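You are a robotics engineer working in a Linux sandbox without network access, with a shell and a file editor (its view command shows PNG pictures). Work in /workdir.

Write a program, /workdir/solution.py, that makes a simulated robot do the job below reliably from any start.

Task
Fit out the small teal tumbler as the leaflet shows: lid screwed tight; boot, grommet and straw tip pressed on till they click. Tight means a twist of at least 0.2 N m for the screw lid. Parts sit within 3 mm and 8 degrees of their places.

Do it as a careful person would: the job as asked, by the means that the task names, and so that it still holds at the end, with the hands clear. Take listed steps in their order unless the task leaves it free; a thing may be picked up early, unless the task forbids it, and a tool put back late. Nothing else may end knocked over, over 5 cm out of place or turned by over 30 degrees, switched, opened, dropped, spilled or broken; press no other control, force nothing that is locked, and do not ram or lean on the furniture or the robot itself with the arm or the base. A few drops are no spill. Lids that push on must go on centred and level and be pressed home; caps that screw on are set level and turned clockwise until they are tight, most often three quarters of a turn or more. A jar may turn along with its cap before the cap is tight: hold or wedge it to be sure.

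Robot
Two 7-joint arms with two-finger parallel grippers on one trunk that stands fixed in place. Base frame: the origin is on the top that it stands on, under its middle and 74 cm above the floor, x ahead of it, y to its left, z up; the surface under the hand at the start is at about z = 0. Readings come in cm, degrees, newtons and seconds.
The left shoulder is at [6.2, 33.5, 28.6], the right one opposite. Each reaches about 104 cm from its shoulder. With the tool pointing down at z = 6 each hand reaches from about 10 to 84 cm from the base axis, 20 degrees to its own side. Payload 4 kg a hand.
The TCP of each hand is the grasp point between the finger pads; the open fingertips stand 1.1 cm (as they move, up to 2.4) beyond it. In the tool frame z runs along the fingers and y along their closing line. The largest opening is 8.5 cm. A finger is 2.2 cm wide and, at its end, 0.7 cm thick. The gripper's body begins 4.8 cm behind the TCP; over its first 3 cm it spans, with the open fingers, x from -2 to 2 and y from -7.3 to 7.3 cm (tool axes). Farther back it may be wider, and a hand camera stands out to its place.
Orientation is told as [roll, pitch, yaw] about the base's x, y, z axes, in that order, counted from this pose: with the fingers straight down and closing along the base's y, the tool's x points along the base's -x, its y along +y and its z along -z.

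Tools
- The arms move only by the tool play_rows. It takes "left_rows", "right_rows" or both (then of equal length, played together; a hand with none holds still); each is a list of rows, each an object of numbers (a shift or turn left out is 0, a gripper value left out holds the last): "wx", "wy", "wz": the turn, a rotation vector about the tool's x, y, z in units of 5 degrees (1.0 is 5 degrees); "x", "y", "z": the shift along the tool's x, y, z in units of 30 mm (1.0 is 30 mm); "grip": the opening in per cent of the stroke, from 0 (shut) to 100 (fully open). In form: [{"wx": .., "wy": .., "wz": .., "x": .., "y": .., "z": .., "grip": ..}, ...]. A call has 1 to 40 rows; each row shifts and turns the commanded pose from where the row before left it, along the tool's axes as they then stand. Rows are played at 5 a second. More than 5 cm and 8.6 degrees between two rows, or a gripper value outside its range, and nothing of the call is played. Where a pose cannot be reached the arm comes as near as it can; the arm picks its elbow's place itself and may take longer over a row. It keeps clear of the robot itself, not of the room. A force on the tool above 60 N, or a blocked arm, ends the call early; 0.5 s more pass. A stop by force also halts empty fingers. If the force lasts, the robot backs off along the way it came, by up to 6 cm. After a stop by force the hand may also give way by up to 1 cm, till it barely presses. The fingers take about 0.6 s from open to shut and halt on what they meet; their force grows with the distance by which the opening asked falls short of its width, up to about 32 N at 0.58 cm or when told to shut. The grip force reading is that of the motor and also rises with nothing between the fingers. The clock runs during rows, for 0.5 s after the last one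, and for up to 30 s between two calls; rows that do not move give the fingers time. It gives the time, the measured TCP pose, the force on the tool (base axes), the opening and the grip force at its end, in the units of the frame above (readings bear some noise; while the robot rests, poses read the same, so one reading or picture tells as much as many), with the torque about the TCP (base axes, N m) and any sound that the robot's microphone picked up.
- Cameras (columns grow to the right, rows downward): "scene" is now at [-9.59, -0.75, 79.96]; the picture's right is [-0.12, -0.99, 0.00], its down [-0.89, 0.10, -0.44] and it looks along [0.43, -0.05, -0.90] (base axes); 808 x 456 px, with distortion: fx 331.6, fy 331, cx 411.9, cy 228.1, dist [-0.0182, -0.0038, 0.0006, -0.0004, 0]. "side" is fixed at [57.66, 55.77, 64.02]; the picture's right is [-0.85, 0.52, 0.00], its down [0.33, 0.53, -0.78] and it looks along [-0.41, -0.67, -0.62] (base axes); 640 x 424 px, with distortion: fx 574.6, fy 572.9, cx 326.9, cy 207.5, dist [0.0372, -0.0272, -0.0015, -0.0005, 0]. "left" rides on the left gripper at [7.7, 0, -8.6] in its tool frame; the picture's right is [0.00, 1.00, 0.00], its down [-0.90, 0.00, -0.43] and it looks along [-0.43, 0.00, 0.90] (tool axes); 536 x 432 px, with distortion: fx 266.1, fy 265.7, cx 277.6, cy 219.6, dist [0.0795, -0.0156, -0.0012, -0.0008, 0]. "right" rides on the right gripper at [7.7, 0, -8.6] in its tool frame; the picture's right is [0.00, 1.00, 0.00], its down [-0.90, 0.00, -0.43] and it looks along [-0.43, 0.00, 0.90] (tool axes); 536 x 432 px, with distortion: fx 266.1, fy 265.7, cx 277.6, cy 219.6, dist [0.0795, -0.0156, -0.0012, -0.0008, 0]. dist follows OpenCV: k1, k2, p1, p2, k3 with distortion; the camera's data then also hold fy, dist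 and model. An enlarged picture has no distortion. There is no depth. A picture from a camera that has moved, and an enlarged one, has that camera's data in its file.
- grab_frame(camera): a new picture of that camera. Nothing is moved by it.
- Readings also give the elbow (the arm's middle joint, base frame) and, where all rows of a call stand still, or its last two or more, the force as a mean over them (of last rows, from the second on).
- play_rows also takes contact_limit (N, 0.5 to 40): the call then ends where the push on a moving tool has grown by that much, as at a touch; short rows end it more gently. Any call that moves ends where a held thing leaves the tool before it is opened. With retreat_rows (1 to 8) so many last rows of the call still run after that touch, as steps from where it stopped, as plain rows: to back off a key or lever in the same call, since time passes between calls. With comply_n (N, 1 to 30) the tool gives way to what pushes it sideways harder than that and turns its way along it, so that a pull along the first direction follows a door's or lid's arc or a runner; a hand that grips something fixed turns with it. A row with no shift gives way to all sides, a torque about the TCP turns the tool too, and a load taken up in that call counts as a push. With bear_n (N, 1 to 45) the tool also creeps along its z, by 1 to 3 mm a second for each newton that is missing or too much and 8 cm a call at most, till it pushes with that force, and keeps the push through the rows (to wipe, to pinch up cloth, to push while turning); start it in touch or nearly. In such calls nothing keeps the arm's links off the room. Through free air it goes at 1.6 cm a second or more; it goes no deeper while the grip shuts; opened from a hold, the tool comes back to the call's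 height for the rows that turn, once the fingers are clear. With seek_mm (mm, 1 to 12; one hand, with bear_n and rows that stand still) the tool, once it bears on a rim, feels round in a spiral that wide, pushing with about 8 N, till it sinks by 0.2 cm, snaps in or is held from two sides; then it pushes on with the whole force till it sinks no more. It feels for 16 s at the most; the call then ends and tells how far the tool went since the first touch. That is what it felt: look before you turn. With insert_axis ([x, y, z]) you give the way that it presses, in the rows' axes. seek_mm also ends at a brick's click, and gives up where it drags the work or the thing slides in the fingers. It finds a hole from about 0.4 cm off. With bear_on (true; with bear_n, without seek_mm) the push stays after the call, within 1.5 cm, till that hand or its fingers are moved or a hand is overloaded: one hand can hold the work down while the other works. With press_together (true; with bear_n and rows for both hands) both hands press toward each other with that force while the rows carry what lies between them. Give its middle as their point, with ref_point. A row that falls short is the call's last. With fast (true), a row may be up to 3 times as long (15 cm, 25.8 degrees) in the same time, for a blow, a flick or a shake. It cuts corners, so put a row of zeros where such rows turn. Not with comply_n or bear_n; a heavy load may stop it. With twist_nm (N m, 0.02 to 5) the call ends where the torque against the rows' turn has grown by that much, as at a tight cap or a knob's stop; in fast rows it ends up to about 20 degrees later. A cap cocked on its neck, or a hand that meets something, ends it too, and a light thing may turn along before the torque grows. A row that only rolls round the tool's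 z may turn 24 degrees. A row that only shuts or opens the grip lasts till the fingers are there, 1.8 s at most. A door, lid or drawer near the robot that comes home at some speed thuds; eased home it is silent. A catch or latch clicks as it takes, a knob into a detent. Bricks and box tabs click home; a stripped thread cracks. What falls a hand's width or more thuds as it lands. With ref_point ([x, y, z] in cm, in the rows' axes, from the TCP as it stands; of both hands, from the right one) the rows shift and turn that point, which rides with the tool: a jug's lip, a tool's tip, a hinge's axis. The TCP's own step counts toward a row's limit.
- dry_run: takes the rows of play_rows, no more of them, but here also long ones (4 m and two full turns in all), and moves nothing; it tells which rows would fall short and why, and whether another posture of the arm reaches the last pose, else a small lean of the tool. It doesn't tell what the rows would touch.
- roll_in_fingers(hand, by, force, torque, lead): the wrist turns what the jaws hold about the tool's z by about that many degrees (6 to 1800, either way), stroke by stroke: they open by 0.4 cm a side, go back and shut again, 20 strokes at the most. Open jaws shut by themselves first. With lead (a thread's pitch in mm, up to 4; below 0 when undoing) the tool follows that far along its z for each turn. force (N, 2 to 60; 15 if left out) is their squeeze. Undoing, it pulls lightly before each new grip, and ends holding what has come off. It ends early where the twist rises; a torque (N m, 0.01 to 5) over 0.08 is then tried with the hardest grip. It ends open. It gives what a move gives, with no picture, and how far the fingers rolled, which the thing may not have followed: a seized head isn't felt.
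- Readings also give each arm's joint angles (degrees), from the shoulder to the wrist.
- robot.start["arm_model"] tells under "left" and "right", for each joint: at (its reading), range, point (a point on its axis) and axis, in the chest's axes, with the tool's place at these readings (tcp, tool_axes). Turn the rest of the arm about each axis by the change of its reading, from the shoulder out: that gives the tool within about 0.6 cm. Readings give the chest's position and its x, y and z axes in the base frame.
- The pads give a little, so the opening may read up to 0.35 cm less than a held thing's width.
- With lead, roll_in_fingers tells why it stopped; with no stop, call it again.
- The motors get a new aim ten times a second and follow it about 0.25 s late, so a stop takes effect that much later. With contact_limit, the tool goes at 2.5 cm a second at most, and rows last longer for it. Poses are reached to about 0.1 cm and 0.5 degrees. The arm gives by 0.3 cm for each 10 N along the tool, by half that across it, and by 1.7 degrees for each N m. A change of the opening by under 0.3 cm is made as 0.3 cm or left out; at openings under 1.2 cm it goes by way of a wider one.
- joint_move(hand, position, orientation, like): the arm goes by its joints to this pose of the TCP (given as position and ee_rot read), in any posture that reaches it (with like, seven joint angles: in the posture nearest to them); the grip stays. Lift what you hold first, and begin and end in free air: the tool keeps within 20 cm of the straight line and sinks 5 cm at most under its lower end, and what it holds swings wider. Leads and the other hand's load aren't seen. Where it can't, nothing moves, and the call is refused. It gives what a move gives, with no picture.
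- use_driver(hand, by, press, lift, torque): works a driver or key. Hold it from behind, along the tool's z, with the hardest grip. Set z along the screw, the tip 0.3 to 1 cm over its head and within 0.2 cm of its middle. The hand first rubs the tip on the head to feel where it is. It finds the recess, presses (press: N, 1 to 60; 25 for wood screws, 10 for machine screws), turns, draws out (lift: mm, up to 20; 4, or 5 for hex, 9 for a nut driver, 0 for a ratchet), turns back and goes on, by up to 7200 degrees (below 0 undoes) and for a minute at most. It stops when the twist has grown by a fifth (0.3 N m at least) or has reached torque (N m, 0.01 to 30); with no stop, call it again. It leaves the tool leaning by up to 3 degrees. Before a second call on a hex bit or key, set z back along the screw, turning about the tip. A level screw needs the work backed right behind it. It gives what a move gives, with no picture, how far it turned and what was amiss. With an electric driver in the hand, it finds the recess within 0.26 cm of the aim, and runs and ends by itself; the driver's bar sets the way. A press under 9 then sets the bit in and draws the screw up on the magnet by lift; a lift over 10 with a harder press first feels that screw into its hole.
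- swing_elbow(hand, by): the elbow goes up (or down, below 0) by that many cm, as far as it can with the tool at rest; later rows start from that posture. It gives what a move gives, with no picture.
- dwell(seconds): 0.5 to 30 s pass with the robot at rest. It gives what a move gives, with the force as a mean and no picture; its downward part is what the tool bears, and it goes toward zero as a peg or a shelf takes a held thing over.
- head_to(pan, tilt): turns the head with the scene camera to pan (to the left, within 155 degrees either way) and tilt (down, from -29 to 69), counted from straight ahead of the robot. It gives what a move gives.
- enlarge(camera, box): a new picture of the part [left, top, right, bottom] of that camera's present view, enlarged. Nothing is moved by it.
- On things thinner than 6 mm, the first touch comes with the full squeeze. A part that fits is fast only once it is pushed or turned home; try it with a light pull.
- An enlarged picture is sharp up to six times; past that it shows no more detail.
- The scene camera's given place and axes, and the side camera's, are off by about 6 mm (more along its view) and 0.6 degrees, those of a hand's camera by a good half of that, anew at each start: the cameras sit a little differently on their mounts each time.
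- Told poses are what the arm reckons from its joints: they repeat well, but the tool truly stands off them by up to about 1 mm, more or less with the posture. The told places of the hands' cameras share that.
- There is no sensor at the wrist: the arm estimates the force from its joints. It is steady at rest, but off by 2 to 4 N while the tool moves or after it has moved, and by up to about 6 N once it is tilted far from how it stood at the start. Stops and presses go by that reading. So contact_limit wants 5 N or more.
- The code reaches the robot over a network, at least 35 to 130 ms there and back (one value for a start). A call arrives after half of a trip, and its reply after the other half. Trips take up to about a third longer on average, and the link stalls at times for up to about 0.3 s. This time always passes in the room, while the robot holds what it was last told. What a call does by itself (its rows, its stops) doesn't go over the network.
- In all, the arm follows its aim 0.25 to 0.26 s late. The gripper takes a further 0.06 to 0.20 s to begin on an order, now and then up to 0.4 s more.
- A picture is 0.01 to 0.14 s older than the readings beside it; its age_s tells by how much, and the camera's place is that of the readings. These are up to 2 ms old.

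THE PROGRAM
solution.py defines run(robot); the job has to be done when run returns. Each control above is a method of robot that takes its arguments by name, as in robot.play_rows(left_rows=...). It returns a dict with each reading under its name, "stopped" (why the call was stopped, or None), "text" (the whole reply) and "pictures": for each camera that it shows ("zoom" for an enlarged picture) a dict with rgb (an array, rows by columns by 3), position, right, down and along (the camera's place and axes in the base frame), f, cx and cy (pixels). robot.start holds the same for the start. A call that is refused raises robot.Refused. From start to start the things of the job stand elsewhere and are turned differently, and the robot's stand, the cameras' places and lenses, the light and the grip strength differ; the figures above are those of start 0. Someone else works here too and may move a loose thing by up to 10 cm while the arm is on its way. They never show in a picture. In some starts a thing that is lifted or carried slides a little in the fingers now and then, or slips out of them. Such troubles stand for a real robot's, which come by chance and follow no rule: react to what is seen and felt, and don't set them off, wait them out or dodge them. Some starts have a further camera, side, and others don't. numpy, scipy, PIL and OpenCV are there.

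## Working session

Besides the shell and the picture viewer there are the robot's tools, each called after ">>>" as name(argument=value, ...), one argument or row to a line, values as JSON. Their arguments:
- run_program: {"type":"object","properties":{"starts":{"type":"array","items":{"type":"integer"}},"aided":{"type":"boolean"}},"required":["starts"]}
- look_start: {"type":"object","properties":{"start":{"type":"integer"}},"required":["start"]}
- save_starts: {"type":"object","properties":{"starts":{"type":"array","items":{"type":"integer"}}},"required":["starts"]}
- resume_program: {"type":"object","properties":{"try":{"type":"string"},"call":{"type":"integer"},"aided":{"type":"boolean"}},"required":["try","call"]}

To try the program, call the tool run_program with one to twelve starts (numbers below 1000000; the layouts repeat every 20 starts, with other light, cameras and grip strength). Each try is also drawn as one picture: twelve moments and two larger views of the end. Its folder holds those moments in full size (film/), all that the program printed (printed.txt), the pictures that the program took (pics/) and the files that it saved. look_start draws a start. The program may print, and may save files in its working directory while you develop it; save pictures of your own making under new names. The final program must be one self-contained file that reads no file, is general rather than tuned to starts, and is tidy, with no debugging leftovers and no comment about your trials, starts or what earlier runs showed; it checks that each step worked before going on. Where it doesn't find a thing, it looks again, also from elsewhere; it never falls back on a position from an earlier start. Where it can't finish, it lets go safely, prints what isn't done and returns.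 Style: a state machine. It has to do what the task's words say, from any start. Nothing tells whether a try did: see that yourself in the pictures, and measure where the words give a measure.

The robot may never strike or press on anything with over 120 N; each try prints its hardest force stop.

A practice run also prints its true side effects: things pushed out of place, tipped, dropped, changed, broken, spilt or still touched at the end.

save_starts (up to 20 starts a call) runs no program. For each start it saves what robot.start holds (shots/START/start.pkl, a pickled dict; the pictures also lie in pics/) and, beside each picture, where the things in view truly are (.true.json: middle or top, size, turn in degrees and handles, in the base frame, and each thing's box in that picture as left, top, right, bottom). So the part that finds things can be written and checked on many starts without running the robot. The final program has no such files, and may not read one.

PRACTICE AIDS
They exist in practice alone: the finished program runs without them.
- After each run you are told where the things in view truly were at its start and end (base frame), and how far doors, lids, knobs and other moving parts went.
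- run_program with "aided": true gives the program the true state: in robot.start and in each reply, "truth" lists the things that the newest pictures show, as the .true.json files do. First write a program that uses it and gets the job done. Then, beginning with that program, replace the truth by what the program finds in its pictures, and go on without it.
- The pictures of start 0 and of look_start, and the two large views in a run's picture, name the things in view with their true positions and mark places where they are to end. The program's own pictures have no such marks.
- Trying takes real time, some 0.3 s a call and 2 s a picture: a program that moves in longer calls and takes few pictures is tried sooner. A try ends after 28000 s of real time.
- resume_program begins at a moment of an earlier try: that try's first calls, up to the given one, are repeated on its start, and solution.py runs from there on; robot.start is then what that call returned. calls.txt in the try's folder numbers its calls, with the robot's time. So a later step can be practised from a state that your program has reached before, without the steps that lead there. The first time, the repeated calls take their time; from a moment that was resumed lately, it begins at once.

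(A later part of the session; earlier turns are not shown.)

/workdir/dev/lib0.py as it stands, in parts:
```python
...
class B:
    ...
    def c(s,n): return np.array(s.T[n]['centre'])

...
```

```bash
cd /workdir; cat dev/e7.py; cat show.sh; cat mont.py; cat w/all.txt | head -120
```

```text
def run(robot):
    b=B(robot); T=np.array([21.5,-1.4])
    def turn(deg,rate=6,**kw):
        n=int(np.ceil(abs(deg)/rate)); r=b.call('play_rows',Rr,right_rows=[{'wz':deg/n/5}]*n+[{'x':0.}]*2,**kw); b.sync(Rr); return r
    b.grip(Rr,7.2); b.sync(Rr); turn(-200,rate=20); b.grip(Rr,0); b.sync(Rr)
    for i in range(10):
        r=turn(20,rate=4,bear_n=15,twist_nm=0.6); b.pic(Rr); b.tr('screw','small')
        if r['stopped']: break
#!/bin/bash
grep -v '^travel\|>> ."stopped' $1/printed.txt | sed 's/q=\[.*\] stop/stop/; s/stop=None//' | cut -c1-${2:-190}
import cv2,numpy as np,sys,glob
# usage: mont.py out cols width files...
out,cols,W=sys.argv[1],int(sys.argv[2]),int(sys.argv[3]); fs=sys.argv[4:]
ims=[]
for f in fs:
    m=cv2.imread(f); m=cv2.resize(m,(W,int(m.shape[0]*W/m.shape[1])),interpolation=cv2.INTER_AREA)
    cv2.putText(m,f.split('/')[-1][:-4],(3,14),0,0.45,(0,0,255),1); ims.append(m)
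H=max(m.shape[0] for m in ims)
ims=[np.pad(m,((0,H-m.shape[0]),(0,0),(0,0))) for m in ims]
while len(ims)%cols: ims.append(np.zeros_like(ims[0]))
cv2.imwrite(out,np.vstack([np.hstack(ims[i:i+cols]) for i in range(0,len(ims),cols)]))
== start 0 ['scene', 'right', 'left', 'side'] [45.83, 4.32, 25.6] [-0.1, 0.1, 0.2] [37.07, -27.19, 33.62] [0.0, 0.0, 0.0] [-6.7, 64.0] [-0.01, 0.01, 28.58] [-9.59 -0.75 79.96]
    cup parts board [27.6, 21.1, 4.6] [19.0, 22.0, 9.1] -69.0 0 [0.0, 9.1] []
    daisy topper [23.8, -16.8, 3.2] [3.8, 3.5, 1.1] -108.0 0 [2.6, 3.7] []
    drinking straw [32.9, -24.4, 9.1] [0.8, 0.8, 17.8] -108.0 0 [0.2, 18.0] []
    lid parts board [29.5, -18.6, 1.7] [18.0, 22.0, 3.4] -108.0 0 [0.0, 3.4] []
    ring handle [23.3, 15.6, 5.9] [9.1, 6.2, 6.6] -69.0 0 [2.6, 9.2] []
    screw lid [32.1, -15.8, 2.8] [5.8, 5.8, 1.9] -73.0 0 [1.8, 3.7] []
    seal ring [20.3, 25.0, 2.9] [5.1, 5.1, 0.8] -69.0 0 [2.5, 3.4] []
    silicone boot [21.5, -1.5, 1.3] [6.4, 6.4, 2.6] -82.0 0 [0.0, 2.6] []
    small teal tumbler [35.5, 17.6, 4.6] [5.7, 5.7, 12.7] -57.0 90 [1.8, 7.5] []
    straw grommet [25.4, -11.6, 2.0] [2.1, 2.1, 1.5] -108.0 0 [1.2, 2.7] []
    straw tip [22.1, -22.1, 3.9] [1.3, 1.3, 2.6] -108.0 0 [2.6, 5.2] []
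    tumbler leaflet [54.3, -0.3, 13.3] [42.0, 19.3, 26.5] -91.0 0 [0.0, 26.5] []
== start 1 ['scene', 'right', 'left', 'side'] [43.04, 16.17, 31.97] [0.0, 0.0, 0.1] [44.45, -11.76, 24.53] [0.0, 0.0, 0.0] [10.1, 61.8] [0.01, -0.01, 28.59] [-9.37  1.18 80.21]
    cup parts board [30.5, 27.1, 4.6] [19.0, 22.0, 9.1] -94.0 0 [0.0, 9.1] []
    daisy topper [20.4, -10.9, 3.2] [3.8, 3.5, 1.1] -106.0 0 [2.6, 3.7] []
    drinking straw [29.7, -18.2, 9.1] [0.8, 0.8, 17.8] -106.0 0 [0.2, 18.0] []
    lid parts board [26.2, -12.5, 1.7] [18.0, 22.0, 3.4] -106.0 0 [0.0, 3.4] []
    ring handle [24.3, 23.9, 5.9] [9.1, 6.2, 6.6] -94.0 0 [2.6, 9.2] []
    screw lid [28.3, -9.7, 2.8] [5.8, 5.8, 1.9] -141.0 0 [1.8, 3.7] []
    seal ring [25.5, 33.8, 2.9] [5.1, 5.1, 0.8] -94.0 0 [2.5, 3.4] []
    silicone boot [25.3, 5.5, 1.3] [6.4, 6.4, 2.6] -111.0 0 [0.0, 2.6] []
    small teal tumbler [38.4, 32.6, 4.6] [5.7, 5.7, 12.7] -98.0 90 [1.8, 7.5] []
    straw grommet [21.9, -5.6, 2.0] [2.1, 2.1, 1.5] -106.0 0 [1.2, 2.7] []
    straw tip [18.9, -16.2, 3.9] [1.3, 1.3, 2.6] -106.0 0 [2.6, 5.2] []
    tumbler leaflet [54.2, 3.2, 13.3] [42.0, 19.3, 26.5] -92.0 0 [0.0, 26.5] []
== start 2 ['scene', 'right', 'left', 'side'] [37.19, -5.58, 25.96] [0.0, 0.0, 0.0] [39.24, -49.0, 29.37] [0.0, -0.1, 0.0] [1.9, 68.8] [-0.02, 0.0, 28.57] [-10.2    0.19  79.45]
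    cup parts board [32.9, 12.0, 4.6] [19.0, 22.0, 9.1] -98.0 0 [0.0, 9.1] []
    daisy topper [28.2, -30.6, 3.2] [3.8, 3.5, 1.1] -87.0 0 [2.6, 3.7] []
    drinking straw [39.5, -34.5, 9.1] [0.8, 0.8, 17.8] -87.0 0 [0.2, 18.0] []
    lid parts board [34.2, -30.2, 1.7] [18.0, 22.0, 3.4] -87.0 0 [0.0, 3.4] []
    mica tub [66.5, -72.0, 3.5] [5.4, 5.4, 7.0] -75.0 0 [0.0, 7.0] []
    ring handle [26.4, 9.2, 5.9] [9.1, 6.2, 6.6] -98.0 0 [2.6, 9.2] []
    screw lid [36.7, -21.4, 2.8] [5.8, 5.8, 1.9] -123.0 0 [1.8, 3.7] []
    seal ring [28.3, 19.0, 2.9] [5.1, 5.1, 0.8] -98.0 0 [2.5, 3.4] []
    silicone boot [27.3, -13.5, 1.3] [6.4, 6.4, 2.6] -86.0 0 [0.0, 2.6] []
    small teal tumbler [40.0, 1.9, 4.6] [5.7, 5.7, 12.7] -100.0 90 [1.8, 7.5] []
    straw grommet [27.9, -25.1, 2.0] [2.1, 2.1, 1.5] -87.0 0 [1.2, 2.7] []
    straw tip [28.5, -36.1, 3.9] [1.3, 1.3, 2.6] -87.0 0 [2.6, 5.2] []
    tumbler leaflet [59.0, -11.1, 13.3] [42.0, 19.3, 26.5] -90.0 0 [0.0, 26.5] []
== start 3 ['scene', 'right', 'left', 'side'] [54.07, 5.93, 28.8] [0.0, 0.0, 0.0] [40.66, -36.09, 31.78] [0.0, -0.1, 0.0] [-1.9, 62.8] [-0.01, 0.0, 28.58] [-9.4  -0.23 80.1 ]
    cup parts board [26.1, 16.3, 4.6] [19.0, 22.0, 9.1] -86.0 0 [0.0, 9.1] []
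    daisy topper [19.2, -20.8, 3.2] [3.8, 3.5, 1.1] -106.0 0 [2.6, 3.7] []
    drinking straw [28.6, -28.1, 9.1] [0.8, 0.8, 17.8] -106.0 0 [0.2, 18.0] []
    lid parts board [25.0, -22.5, 1.7] [18.0, 22.0, 3.4] -106.0 0 [0.0, 3.4] []
    mica tub [56.5, -67.0, 3.5] [5.4, 5.4, 7.0] -74.0 0 [0.0, 7.0] []
    ring handle [20.4, 12.2, 5.9] [9.1, 6.2, 6.6] -86.0 0 [2.6, 9.2] []
    screw lid [36.0, -15.6, 2.2] [5.8, 5.8, 1.9] -9.0 28 [-0.4, 4.9] []
    seal ring [20.2, 22.1, 2.9] [5.1, 5.1, 0.8] -86.0 0 [2.5, 3.4] []
    silicone boot [18.8, -4.2, 1.3] [6.4, 6.4, 2.6] -89.0 0 [0.0, 2.6] []
    small teal tumbler [35.3, 10.7, 4.6] [5.7, 5.7, 12.7] -6.0 90 [1.8, 7.5] []
    straw grommet [20.7, -15.5, 2.0] [2.1, 2.1, 1.5] -106.0 0 [1.2, 2.7] []
    straw tip [17.7, -26.1, 3.9] [1.3, 1.3, 2.6] -106.0 0 [2.6, 5.2] []
    tumbler leaflet [51.0, -2.0, 13.3] [42.0, 19.3, 26.5] -92.0 0 [0.0, 26.5] []
== start 4 ['scene', 'right', 'left', 'side'] [37.55, -1.89, 24.1] [0.0, 0.0, 0.0] [47.11, -53.57, 33.09] [0.0, 0.0, 0.0] [-16.1, 61.8] [0.01, 0.01, 28.58] [-9.54 -1.86 80.21]
    cup parts board [29.3, 9.1, 4.6] [19.0, 22.0, 9.1] -87.0 0 [0.0, 9.1] []
    daisy topper [23.6, -30.3, 3.2] [3.8, 3.5, 1.1] -85.0 0 [2.6, 3.7] []
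    drinking straw [34.9, -33.9, 9.1] [0.8, 0.8, 17.8] -85.0 0 [0.2, 18.0] []
    lid parts board [29.5, -29.8, 1.7] [18.0, 22.0, 3.4] -85.0 0 [0.0, 3.4] []
    mica tub [61.5, -72.0, 3.5] [5.4, 5.4, 7.0] -75.0 0 [0.0, 7.0] []
    ring handle [23.5, 5.2, 5.9] [9.1, 6.2, 6.6] -87.0 0 [2.6, 9.2] []
    screw lid [31.8, -19.8, 2.4] [5.8, 5.8, 1.9] 68.0 33 [-0.5, 5.3] []
    seal ring [23.5, 15.1, 2.9] [5.1, 5.1, 0.8] -87.0 0 [2.5, 3.4] []
    silicone boot [24.0, -10.7, 1.3] [6.4, 6.4, 2.6] -70.0 0 [0.0, 2.6] []
    small teal tumbler [32.6, 11.7, 4.6] [5.7, 5.7, 12.7] -78.0 90 [1.8, 7.5] []
    straw grommet [25.7, -19.9, 0.8] [2.1, 2.1, 1.5] -159.0 0 [0.0, 1.5] []
    straw tip [24.0, -35.8, 3.9] [1.3, 1.3, 2.6] -85.0 0 [2.6, 5.2] []
    tumbler leaflet [53.2, -10.2, 13.3] [42.0, 19.3, 26.5] -91.0 0 [0.0, 26.5] []
== start 5 ['scene', 'right', 'left', 'side'] [36.77, 8.33, 34.19] [0.0, -0.1, 0.2] [48.59, -37.89, 24.36] [0.0, 0.0, 0.0] [8.5, 63.1] [0.02, -0.01, 28.57] [-9.51  0.97 80.06]
    cup parts board [28.8, 17.2, 4.6] [19.0, 22.0, 9.1] -89.0 0 [0.0, 9.1] []
    daisy topper [22.2, -20.0, 3.2] [3.8, 3.5, 1.1] -98.0 0 [2.6, 3.7] []
    drinking straw [32.5, -26.0, 9.1] [0.8, 0.8, 17.8] -98.0 0 [0.2, 18.0] []
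    lid parts board [28.2, -20.8, 1.7] [18.0, 22.0, 3.4] -98.0 0 [0.0, 3.4] []
    mica tub [61.5, -62.0, 3.5] [5.4, 5.4, 7.0] -74.0 0 [0.0, 7.0] []
    ring handle [22.9, 13.4, 5.9] [9.1, 6.2, 6.6] -89.0 0 [2.6, 9.2] []
    screw lid [34.2, -13.4, 2.8] [5.8, 5.8, 1.9] 58.0 0 [1.8, 3.7] []
    seal ring [23.1, 23.3, 2.9] [5.1, 5.1, 0.8] -89.0 0 [2.5, 3.4] []
    silicone boot [23.6, -3.1, 1.3] [6.4, 6.4, 2.6] -78.0 0 [0.0, 2.6] []
    small teal tumbler [32.0, 22.1, 4.6] [5.7, 5.7, 12.7] -40.0 90 [1.8, 7.5] []
    straw grommet [23.0, -14.5, 2.0] [2.1, 2.1, 1.5] -98.0 0 [1.2, 2.7] []
    straw tip [21.4, -25.4, 3.9] [1.3, 1.3, 2.6] -98.0 0 [2.6, 5.2] []
    tumbler leaflet [53.7, -3.3, 13.3] [42.0, 19.3, 26.5] -85.0 0 [0.0, 26.5] []
== start 6 ['scene', 'right', 'left', 'side'] [37.5, -3.14, 34.61] [0.0, 0.0, 0.0] [49.36, -56.8, 25.35] [0.0, 0.0, 0.0] [-14.0, 52.0] [-0.0, -0.02, 28.58] [-8.36 -1.91 81.47]
    cup parts board [28.4, 15.2, 4.6] [19.0, 22.0, 9.1] -80.0 0 [0.0, 9.1] []
    daisy topper [22.6, -25.8, 3.2] [3.8, 3.5, 1.1] -89.0 0 [2.6, 3.7] []
    drinking straw [33.7, -30.0, 9.1] [0.8, 0.8, 17.8] -89.0 0 [0.2, 18.0] []
    lid parts board [28.6, -25.6, 1.7] [18.0, 22.0, 3.4] -89.0 0 [0.0, 3.4] []
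    mica tub [61.5, -67.0, 3.5] [5.4, 5.4, 7.0] -75.0 0 [0.0, 7.0] []
    ring handle [23.1, 10.5, 5.9] [9.1, 6.2, 6.6] -80.0 0 [2.6, 9.2] []
    screw lid [30.1, -22.4, 2.8] [5.8, 5.8, 1.9] -62.0 0 [1.8, 3.7] []
    seal ring [21.9, 20.4, 2.9] [5.1, 5.1, 0.8] -80.0 0 [2.5, 3.4] []
    silicone boot [21.7, -7.6, 1.3] [6.4, 6.4, 2.6] -69.0 0 [0.0, 2.6] []
    small teal tumbler [33.4, 12.0, 4.6] [5.7, 5.7, 12.7] 23.0 90 [1.8, 7.5] []
    straw grommet [22.4, -20.3, 2.0] [2.1, 2.1, 1.5] -89.0 0 [1.2, 2.7] []
    straw tip [22.7, -31.3, 3.9] [1.3, 1.3, 2.6] -89.0 0 [2.6, 5.2] []
    tumbler leaflet [52.8, -10.6, 13.3] [42.0, 19.3, 26.5] -90.0 0 [0.0, 26.5] []
== start 7 ['scene', 'right', 'left', 'side'] [45.91, 2.28, 24.19] [0.0, 0.0, 0.0] [41.56, -52.89, 32.8] [0.0, 0.0, 0.1] [15.9, 68.8] [0.01, 0.0, 28.59] [-10.42   1.58  79.45]
    cup parts board [29.0, 12.9, 4.6] [19.0, 22.0, 9.1] -87.0 0 [0.0, 9.1] []
    daisy topper [23.5, -25.7, 3.2] [3.8, 3.5, 1.1] -88.0 0 [2.6, 3.7] []
    drinking straw [34.7, -29.7, 9.1] [0.8, 0.8, 17.8] -88.0 0 [0.2, 18.0] []
    lid parts board [29.5, -25.4, 1.7] [18.0, 22.0, 3.4] -88.0 0 [0.0, 3.4] []
    mica tub [61.5, -67.0, 3.5] [5.4, 5.4, 7.0] -74.0 0 [0.0, 7.0] []
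    ring handle [23.2, 8.9, 5.9] [9.1, 6.2, 6.6] -87.0 0 [2.6, 9.2] []
    screw lid [31.5, -20.5, 2.8] [5.8, 5.8, 1.9] 105.0 0 [1.8, 3.7] []
    seal ring [23.2, 18.9, 2.9] [5.1, 5.1, 0.8] -87.0 0 [2.5, 3.4] []
    silicone boot [21.5, -4.1, 1.3] [6.4, 6.4, 2.6] -84.0 0 [0.0, 2.6] []
    small teal tumbler [32.5, 17.9, 4.6] [5.7, 5.7, 12.7] -16.0 90 [1.8, 7.5] []
    straw grommet [23.3, -20.2, 2.0] [2.1, 2.1, 1.5] -88.0 0 [1.2, 2.7] []
    straw tip [23.7, -31.2, 3.9] [1.3, 1.3, 2.6] -88.0 0 [2.6, 5.2] []
    tumbler leaflet [54.4, -15.0, 13.3] [42.0, 19.3, 26.5] -96.0 0 [0.0, 26.5] []
== start 8 ['scene', 'right', 'left', 'side'] [53.72, 8.18, 29.28] [0.0, 0.0, 0.0] [46.12, -28.74, 30.29] [0.0, 0.1, 0.1] [-2.7, 55.8] [0.01, 0.0, 28.58] [-8.55 -0.36 80.96]
    cup parts board [28.4, 20.9, 4.6] [19.0, 22.0, 9.1] -97.0 0 [0.0, 9.1] []
    daisy topper [20.7, -19.6, 3.2] [3.8, 3.5, 1.1] -95.0 0 [2.6, 3.7] []
    drinking straw [31.3, -25.0, 9.1] [0.8, 0.8, 17.8] -95.0 0 [0.2, 18.0] []
    lid parts board [26.7, -20.1, 1.7] [18.0, 22.0, 3.4] -95.0 0 [0.0, 3.4] []
    ring handle [22.0, 18.0, 5.9] [9.1, 6.2, 6.6] -97.0 0 [2.6, 9.2] []
    screw lid [33.7, -20.4, 2.8] [5.8, 5.8, 1.9] 173.0 0 [1.8, 3.7] []
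    seal ring [23.7, 27.8, 2.9] [5.1, 5.1, 0.8] -97.0 0 [2.5, 3.4] []
    silicone boot [22.8, 0.7, 1.3] [6.4, 6.4, 2.6] -91.0 0 [0.0, 2.6] []
    small teal tumbler [37.3, 25.8, 4.6] [5.7, 5.7, 12.7] -107.0 90 [1.8, 7.5] []
```

```bash
cd /workdir; ls runs/002_start0 runs/002_start0/pics | head -80; ls runs/011_start0/pics | tail -5; cat runs/011_start0/printed.txt | tail -30 | cut -c1-400
```

```text
runs/002_start0:
calls.txt
film
film.png
pics
printed.txt
solution.py

runs/002_start0/pics:
000_left.json
000_left.png
000_right.json
000_right.png
000_scene.json
000_scene.png
000_side.json
000_side.png
003_scene.json
003_scene.png
004_zoom.json
004_zoom.png
005_zoom.json
005_zoom.png
006_zoom.json
006_zoom.png
007_zoom.json
007_zoom.png
008_zoom.json
008_zoom.png
009_zoom.json
009_zoom.png
010_zoom.json
010_zoom.png
011_zoom.json
011_zoom.png
012_zoom.json
012_zoom.png
219_right.png
222_right.json
222_right.png
224_right.json
224_right.png
play_rows t=255.5 right p=[21.51, -1.29, 14.19] r=[0.5, 0.2, -54.8] F=[-0.2, -1.2, 14.6] M=[0.18, -0.07, 0.12] w=5.93 g=32.2 q=[14.1, 48.4, -82.1, 116.8, 54.1, 66.8, 4.8] stop=None
    truth small teal tumbler [21.5, -1.3, 6.7] yaw 79.0 tilt 0 [0.4, 13.1] {}
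    truth screw lid [21.5, -1.3, 13.0] yaw 51.0 tilt 0 [12.0, 14.0] {}
play_rows t=257.6 right p=[21.5, -1.24, 14.15] r=[0.3, 0.1, -74.9] F=[0.6, -0.4, 15.9] M=[0.02, 0.03, 0.0] w=5.93 g=31.7 q=[15.3, 44.3, -77.0, 116.5, 50.4, 62.6, -11.2] stop=None
    truth small teal tumbler [21.5, -1.2, 6.7] yaw 78.0 tilt 0 [0.4, 13.1] {}
    truth screw lid [21.5, -1.2, 13.0] yaw 31.0 tilt 0 [12.0, 13.9] {}
play_rows t=259.6 right p=[21.46, -1.2, 14.11] r=[0.3, 0.2, -94.9] F=[-0.1, -1.6, 16.1] M=[0.24, 0.03, 0.07] w=5.93 g=31.6 q=[16.8, 40.2, -71.7, 116.6, 46.3, 58.5, -26.9] stop=None
    truth small teal tumbler [21.5, -1.2, 6.7] yaw 78.0 tilt 0 [0.4, 13.1] {}
    truth screw lid [21.5, -1.2, 13.0] yaw 11.0 tilt 0 [12.0, 13.9] {}
play_rows t=261.7 right p=[21.47, -1.21, 14.08] r=[0.2, 0.3, -114.8] F=[0.4, -1.0, 16.3] M=[0.06, 0.14, 0.01] w=5.93 g=31.7 q=[18.8, 36.4, -66.2, 116.7, 42.0, 54.8, -42.1] stop=None
    truth small teal tumbler [21.5, -1.2, 6.7] yaw 77.0 tilt 0 [0.4, 13.1] {}
    truth screw lid [21.5, -1.2, 12.9] yaw -9.0 tilt 0 [12.0, 13.9] {}
play_rows t=263.8 right p=[21.51, -1.2, 14.04] r=[0.1, 0.4, -134.8] F=[-1.8, -1.7, 16.2] M=[0.24, -0.12, 0.04] w=5.93 g=31.5 q=[21.6, 32.9, -60.1, 116.9, 37.4, 51.5, -57.4] stop=None
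    truth small teal tumbler [21.5, -1.2, 6.7] yaw 77.0 tilt 0 [0.4, 13.1] {}
    truth screw lid [21.5, -1.2, 12.9] yaw -29.0 tilt 0 [12.0, 13.9] {}
play_rows t=265.8 right p=[21.56, -1.21, 14.0] r=[-0.2, 0.3, -154.7] F=[-0.1, -1.1, 13.7] M=[0.0, -0.14, -0.08] w=5.93 g=31.2 q=[24.6, 30.0, -54.1, 117.0, 32.7, 48.8, -72.2] stop=None
    truth small teal tumbler [21.5, -1.2, 6.7] yaw 77.0 tilt 0 [0.4, 13.1] {}
    truth screw lid [21.6, -1.2, 12.9] yaw -49.0 tilt 0 [11.9, 13.9] {}
play_rows t=267.9 right p=[21.51, -1.2, 13.99] r=[-0.2, 0.3, -174.6] F=[-2.3, -0.4, 15.7] M=[-0.14, -0.14, 0.03] w=5.93 g=31.7 q=[28.7, 27.6, -47.7, 117.1, 28.2, 46.8, -87.6] stop=None
    truth small teal tumbler [21.5, -1.2, 6.7] yaw 76.0 tilt 0 [0.4, 13.1] {}
    truth screw lid [21.6, -1.2, 12.9] yaw -68.0 tilt 0 [11.9, 13.8] {}
play_rows t=270.0 right p=[21.52, -1.16, 13.95] r=[-0.2, 0.2, 165.2] F=[-0.7, 0.4, 14.6] M=[-0.15, 0.1, -0.05] w=5.93 g=31.1 q=[32.9, 25.7, -41.3, 117.0, 23.9, 45.5, -103.3] stop=None
    truth small teal tumbler [21.6, -1.2, 6.7] yaw 76.0 tilt 0 [0.4, 13.1] {}
    truth screw lid [21.6, -1.2, 12.8] yaw -89.0 tilt 0 [11.9, 13.8] {}
play_rows t=272.4 right p=[21.58, -1.18, 13.74] r=[-0.3, -0.2, 145.2] F=[-0.3, -0.6, 14.5] M=[0.01, 0.09, 0.02] w=5.88 g=30.2 q=[36.9, 24.2, -35.1, 117.4, 19.7, 43.8, -118.8] stop=None
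    truth small teal tumbler [21.6, -1.2, 6.7] yaw 73.0 tilt 0 [0.4, 13.1] {}
    truth screw lid [21.6, -1.2, 12.8] yaw -105.0 tilt 0 [11.9, 13.8] {}
play_rows t=275.3 right p=[21.57, -1.23, 13.64] r=[-0.3, -0.1, 125.4] F=[0.6, -0.9, 13.8] M=[0.09, -0.02, 0.11] w=5.85 g=29.5 q=[41.7, 23.0, -28.7, 117.7, 16.1, 42.8, -134.9] stop=None
    truth small teal tumbler [21.6, -1.2, 6.7] yaw 64.0 tilt 0 [0.4, 13.1] {}
    truth screw lid [21.6, -1.2, 12.8] yaw -123.0 tilt 0 [11.9, 13.8] {}
```

View /workdir/start0/pics/000_scene.png

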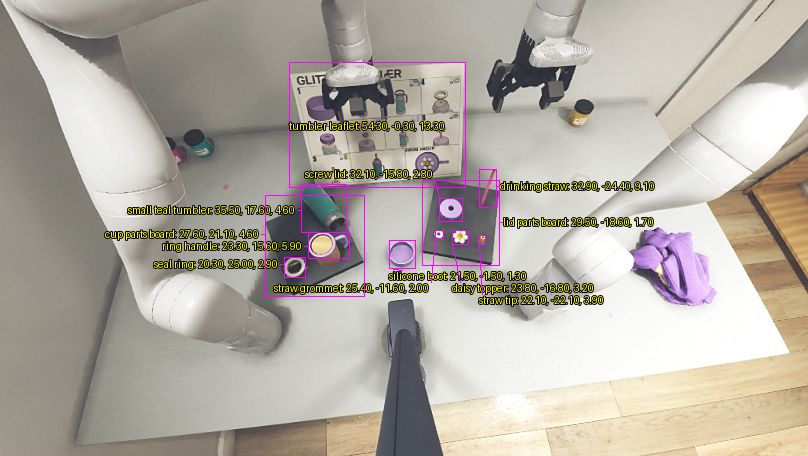

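```bash
cd /workdir; python mont.py w/leaf.png 2 800 runs/002_start0/pics/00[4-7]_zoom.png
```

```text
(no output)
```

View /workdir/w/leaf.png

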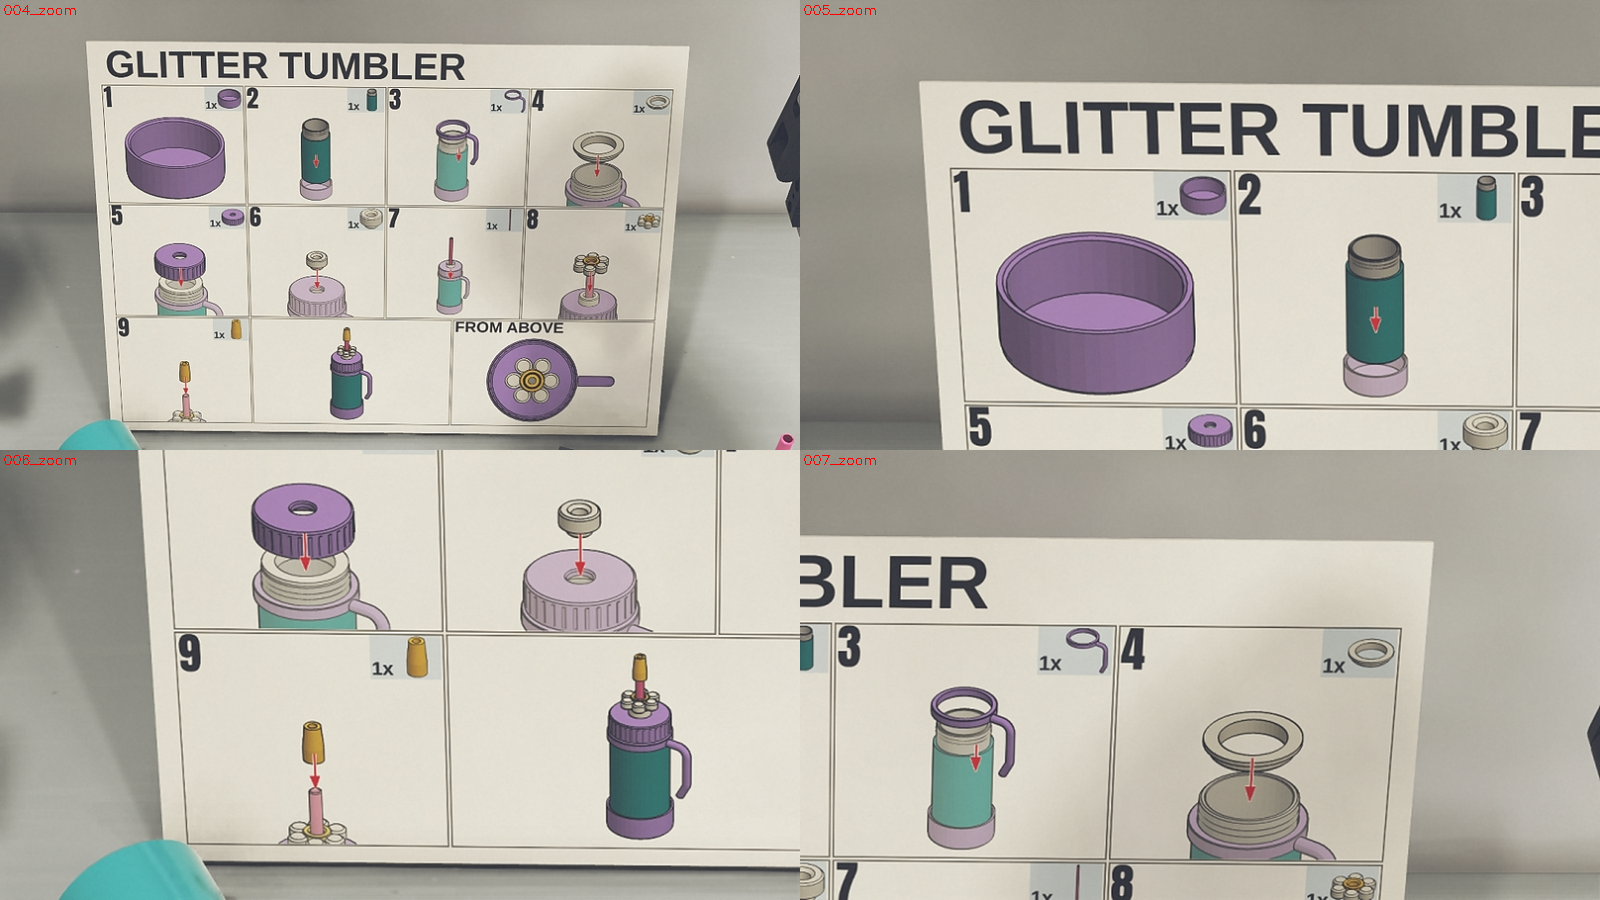

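```bash
cd /workdir; tail -8 runs/011_start0/calls.txt | cut -c1-150; cat dev/e6.py | head -40; python mont.py w/m.png 2 536 runs/011_start0/pics/224_right.png runs/011_start0/film/*1[01]*.png; ls runs/011_start0/film
```

```text
178 267.9 s play_rows
179 268.0 s grab_frame
180 270.0 s play_rows
181 270.1 s grab_frame
182 272.4 s play_rows
183 272.5 s grab_frame
184 275.3 s play_rows
185 275.4 s grab_frame
def run(robot):
    b=B(robot); T=np.array([21.5,-1.4])
    def turn(deg,**kw):
        n=int(np.ceil(abs(deg)/6)); r=b.call('play_rows',Rr,right_rows=[{'wz':deg/n/5}]*n,**kw); b.sync(Rr); return r
    for i in range(7):
        r=turn(40,bear_n=8,twist_nm=0.6); b.pic(Rr); b.tr('screw','small')
        if r['stopped']: break
00_232s.png
01_232s.png
02_245s.png
03_245s.png
04_245s.png
05_258s.png
06_258s.png
07_272s.png
08_272s.png
09_272s.png
10_275s.png
11_275s.png
```

View /workdir/runs/011_start0/film.png

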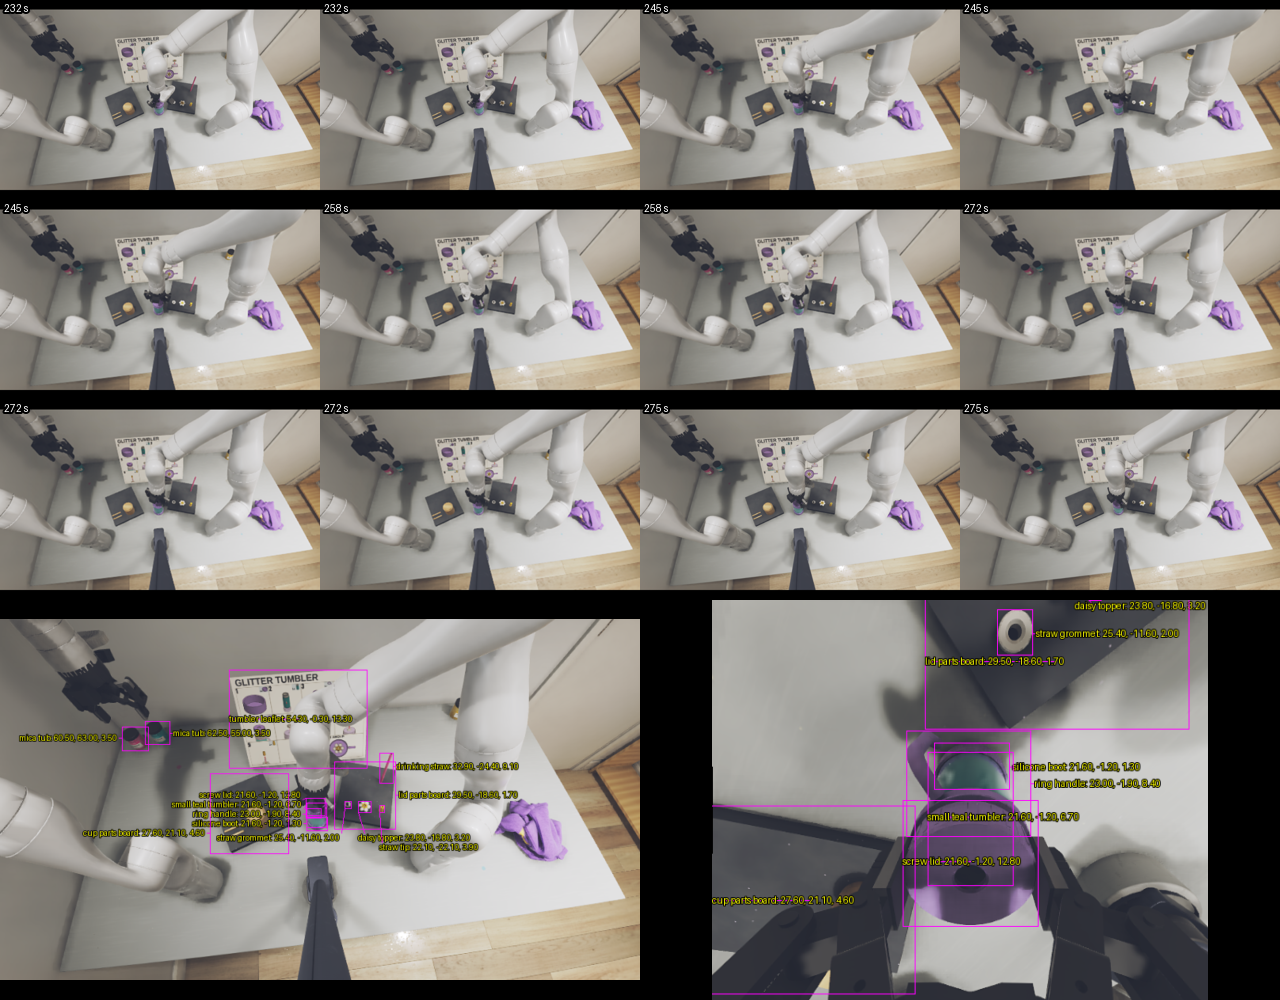

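```bash
cd /workdir; ls runs/008_start0/pics/*.png | sed -n 1,40p | xargs -n1 basename | tr '\n' ' '; python mont.py w/m.png 3 536 runs/008_start0/pics/06[4-9]_*.png runs/008_start0/pics/070_*.png
```

```text
049_right.png 064_zoom.png 066_zoom.png 067_zoom.png 070_zoom.png 083_zoom.png 092_zoom.png 100_zoom.png 102_zoom.png 104_zoom.png 117_zoom.png 119_zoom.png 124_zoom.png 129_zoom.png 133_zoom.png 135_zoom.png 141_zoom.png 148_zoom.png 150_zoom.png 152_zoom.png 164_zoom.png 166_zoom.png 170_zoom.png 177_zoom.png 184_zoom.png 186_zoom.png 188_zoom.png 199_zoom.png 201_zoom.png 
```

View /workdir/w/m.png

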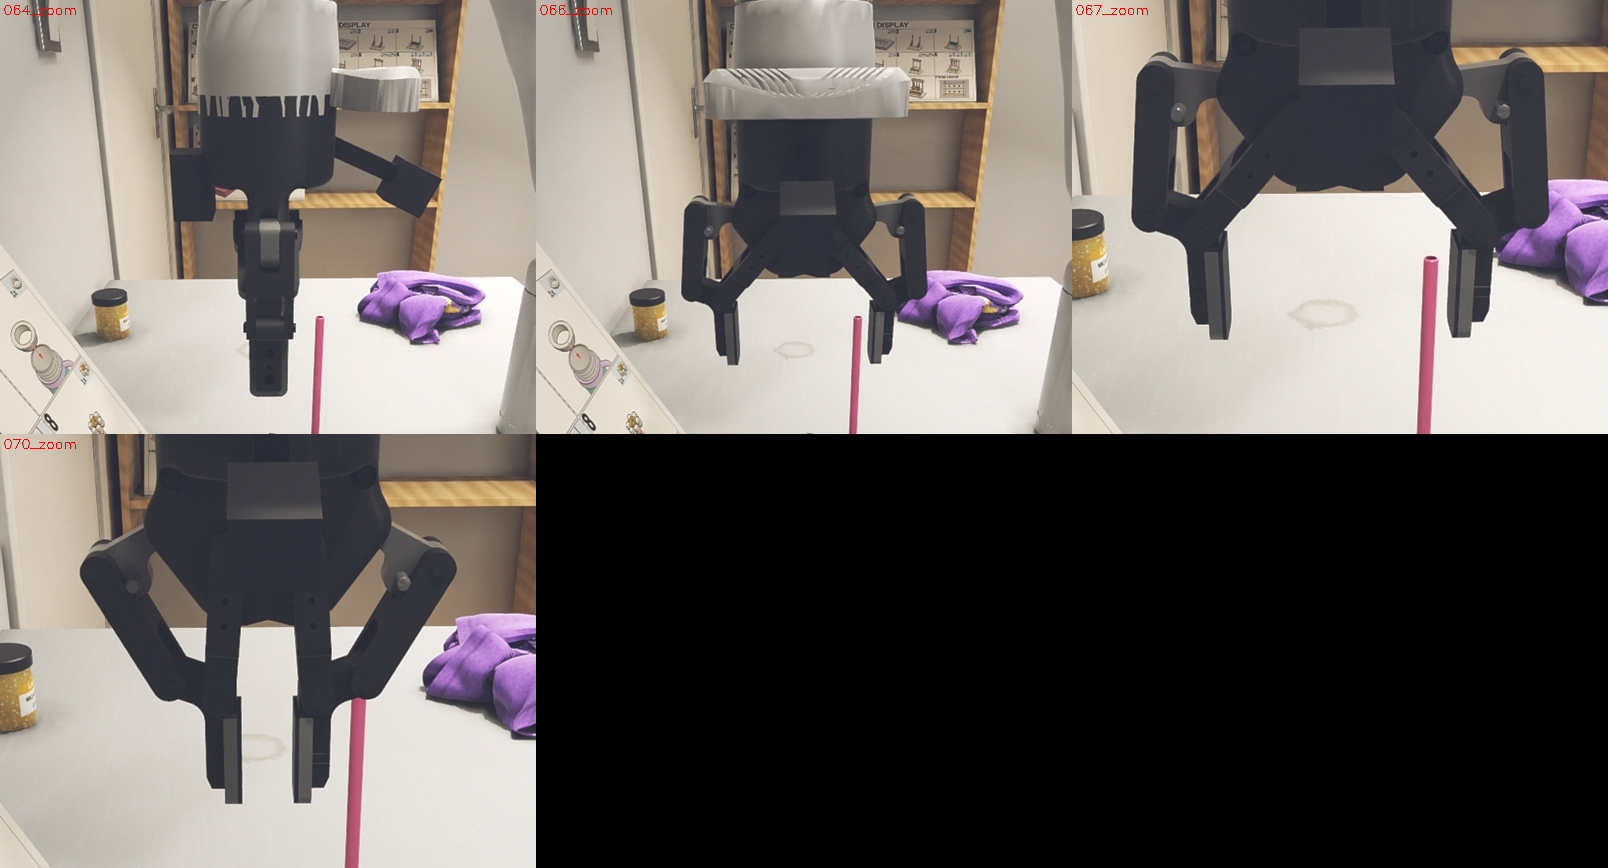

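```bash
cd /workdir; cat > w/lay.py <<'E'
import json,glob,numpy as np
def corners(t):
    a=np.radians(t['yaw']); R=np.array([[np.cos(a),-np.sin(a)],[np.sin(a),np.cos(a)]])
    s=np.array(t['size'][:2])/2
    return np.array([t['centre'][:2]+R@(s*[i,j]) for i in(-1,1) for j in(-1,1)])
for k in range(20):
    T={}
    for f in glob.glob(f'shots/{k}/pics/*.true.json'):
        d=json.load(open(f)); 
        for t in (d['things'] if isinstance(d,dict) else d): T[t['name']]=t
    L=T['tumbler leaflet']; c=corners(L); fr=c[np.argsort(c[:,0])[:2]]
    cb,lb=corners(T['cup parts board']),corners(T['lid parts board'])
    tu=T['small teal tumbler']; a=np.radians(tu['yaw']-90); ax=np.array([np.cos(a),np.sin(a)])
    def loc(b,n):
        a=np.radians(T[b]['yaw']); R=np.array([[np.cos(a),-np.sin(a)],[np.sin(a),np.cos(a)]]); return np.round(R.T@(np.array(T[n]['centre'][:2])-T[b]['centre'][:2]),1)
    print(k,'leaf front',fr.round(1).tolist(),'cupmax',cb[cb[:,0].argmax()].round(1),'lidmax',lb[lb[:,0].argmax()].round(1),'tum',tu['centre'][:2],'xmax',round(tu['centre'][0]+abs(ax[0])*6.35+abs(ax[1])*2.85,1),'az',tu['yaw']-90,'loc',loc('cup parts board','small teal tumbler'),loc('lid parts board','screw lid'),loc('lid parts board','straw grommet'))
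print([ (n,loc('cup parts board',n)) for n in('ring handle','seal ring')],[(n,loc('lid parts board',n)) for n in('drinking straw','daisy topper','straw tip')])
E
python w/lay.py
```

```text
0 leaf front [[44.3, -21.1], [45.0, 20.9]] cupmax [41.3 16.2] lidmax [ 42.7 -13.4] tum [35.5, 17.6] xmax 42.4 az -147.0 loc [6.1 6.1] [-3.5  1.6] [-5.4 -6.1]
1 leaf front [[43.8, -17.5], [45.3, 24.5]] cupmax [42.1 35.8] lidmax [39.3 -6.9] tum [38.4, 32.6] xmax 45.1 az -188.0 loc [-6.   7.5] [-3.3  1.2] [-5.4 -6. ]
2 leaf front [[49.3, 9.9], [49.4, -32.1]] cupmax [45.1 19.9] lidmax [ 45.7 -38.6] tum [40.0, 1.9] xmax 46.7 az -190.0 loc [9.  8.4] [-8.7  3. ] [-5.4 -6. ]
3 leaf front [[40.6, -22.7], [42.1, 19.3]] cupmax [37.7  7.6] lidmax [ 38.1 -16.9] tum [35.3, 10.7] xmax 38.8 az -96.0 loc [6.2 8.8] [-9.7  8.7] [-5.5 -6.1]
4 leaf front [[43.2, -31.0], [43.9, 11.0]] cupmax [40.8  0.2] lidmax [ 41.2 -37.8] tum [32.6, 11.7] xmax 39.4 az -168.0 loc [-2.4  3.4] [-9.8  3.2] [-10.2  -2.9]
5 leaf front [[42.3, 16.8], [45.9, -25.1]] cupmax [40.   7.9] lidmax [ 40.3 -13.4] tum [32.0, 22.1] xmax 38.3 az -130.0 loc [-4.8  3.3] [-8.2  4.9] [-5.5 -6. ]
6 leaf front [[43.1, 10.4], [43.2, -31.6]] cupmax [40.9  7.8] lidmax [ 39.8 -34.4] tum [33.4, 12.0] xmax 38.5 az -67.0 loc [4.  4.4] [-3.2  1.6] [-5.4 -6.1]
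7 leaf front [[42.6, -34.9], [47.0, 6.9]] cupmax [40.5  4. ] lidmax [ 40.8 -34. ] tum [32.5, 17.9] xmax 37.0 az -106.0 loc [-4.8  3.8] [-4.8  2.2] [-5.4 -6. ]
8 leaf front [[42.7, 16.2], [44.2, -25.8]] cupmax [40.5 29. ] lidmax [ 38.4 -12.1] tum [37.3, 25.8] xmax 44.2 az -197.0 loc [-5.9  8.2] [-0.3  7. ] [-9.9 -5. ]
9 leaf front [[51.1, -7.8], [52.6, 34.2]] cupmax [44.6 28.6] lidmax [ 44.3 -14.9] tum [37.3, 16.2] xmax 43.8 az -136.0 loc [3.7 5.3] [-2.4  8.1] [-5.4 -6.1]
10 leaf front [[47.2, 9.9], [52.3, -31.8]] cupmax [45.3 15.2] lidmax [ 44.  -15.8] tum [34.7, 22.2] xmax 37.9 az -267.0 loc [-0.3  2.9] [-5.3  2.8] [-5.5 -6. ]
11 leaf front [[46.6, -26.3], [47.3, 15.7]] cupmax [42.8  5.5] lidmax [ 38.5 -19.3] tum [36.8, 21.1] xmax 43.7 az -198.0 loc [-7.   8.1] [-8.   6.5] [-10.2  -3.8]
12 leaf front [[46.8, -21.7], [47.5, 20.3]] cupmax [45.1 14.3] lidmax [ 40.5 -15.5] tum [35.5, 13.7] xmax 42.3 az -145.0 loc [6. 2.] [-2.8  8.1] [-10.   0.]
13 leaf front [[45.6, 22.1], [46.3, -19.9]] cupmax [44.1 25.8] lidmax [ 39.5 -14.7] tum [34.5, 16.4] xmax 40.6 az 53.0 loc [1.1 2.8] [-2.2  8.6] [-5.4 -6. ]
14 leaf front [[39.9, 31.1], [41.4, -10.9]] cupmax [35.1 40.9] lidmax [35.5 -2.9] tum [31.1, 26.4] xmax 38.0 az -151.0 loc [5. 7.] [-1.8  7.4] [-5.6 -6. ]
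15 leaf front [[46.0, 20.2], [46.7, -21.8]] cupmax [44.3 10.8] lidmax [ 40.8 -10.4] tum [36.1, 19.7] xmax 42.5 az 1.0 loc [-0.4  4.1] [-7.2  6.5] [-12.4  -7.2]
16 leaf front [[46.0, -25.0], [47.5, 17.0]] cupmax [43.6 24.1] lidmax [ 39.4 -27.7] tum [33.3, 14.3] xmax 38.3 az -112.0 loc [3.9 6.2] [-6.9  6.1] [-5.5 -6. ]
17 leaf front [[52.2, 22.8], [52.2, -19.2]] cupmax [45.5  9.6] lidmax [ 46.5 -27.1] tum [42.6, 11.1] xmax 48.2 az -61.0 loc [7.6 8.3] [4.8 0.2] [-5.5 -6. ]
18 leaf front [[50.8, -27.1], [51.5, 14.9]] cupmax [48.8  6.4] lidmax [ 45.  -17.4] tum [41.3, 12.0] xmax 48.2 az -160.0 loc [3.4 3.9] [-6.1  1.2] [-5.6 -5.9]
19 leaf front [[42.5, 21.3], [46.9, -20.5]] cupmax [40.3 28.1] lidmax [ 40.4 -27.9] tum [33.9, 14.5] xmax 40.8 az -147.0 loc [5.1 7.5] [-7.2  2.5] [-5.5 -6. ]
[('ring handle', array([ 3.7, -6. ])), ('seal ring', array([-6.2, -5.4]))] [('drinking straw', array([4.5, 5. ])), ('daisy topper', array([-0., -6.])), ('straw tip', array([ 5.5, -6. ]))]
```

```bash
cd /workdir; python mont.py w/m.png 4 404 $(for k in $(seq 0 19); do echo shots/$k/pics/000_scene.png; done); ls shots/1/pics
```

```text
000_left.json
000_left.png
000_left.true.json
000_right.json
000_right.png
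000_right.true.json
000_scene.json
000_scene.png
000_scene.true.json
000_side.json
000_side.png
000_side.true.json
```

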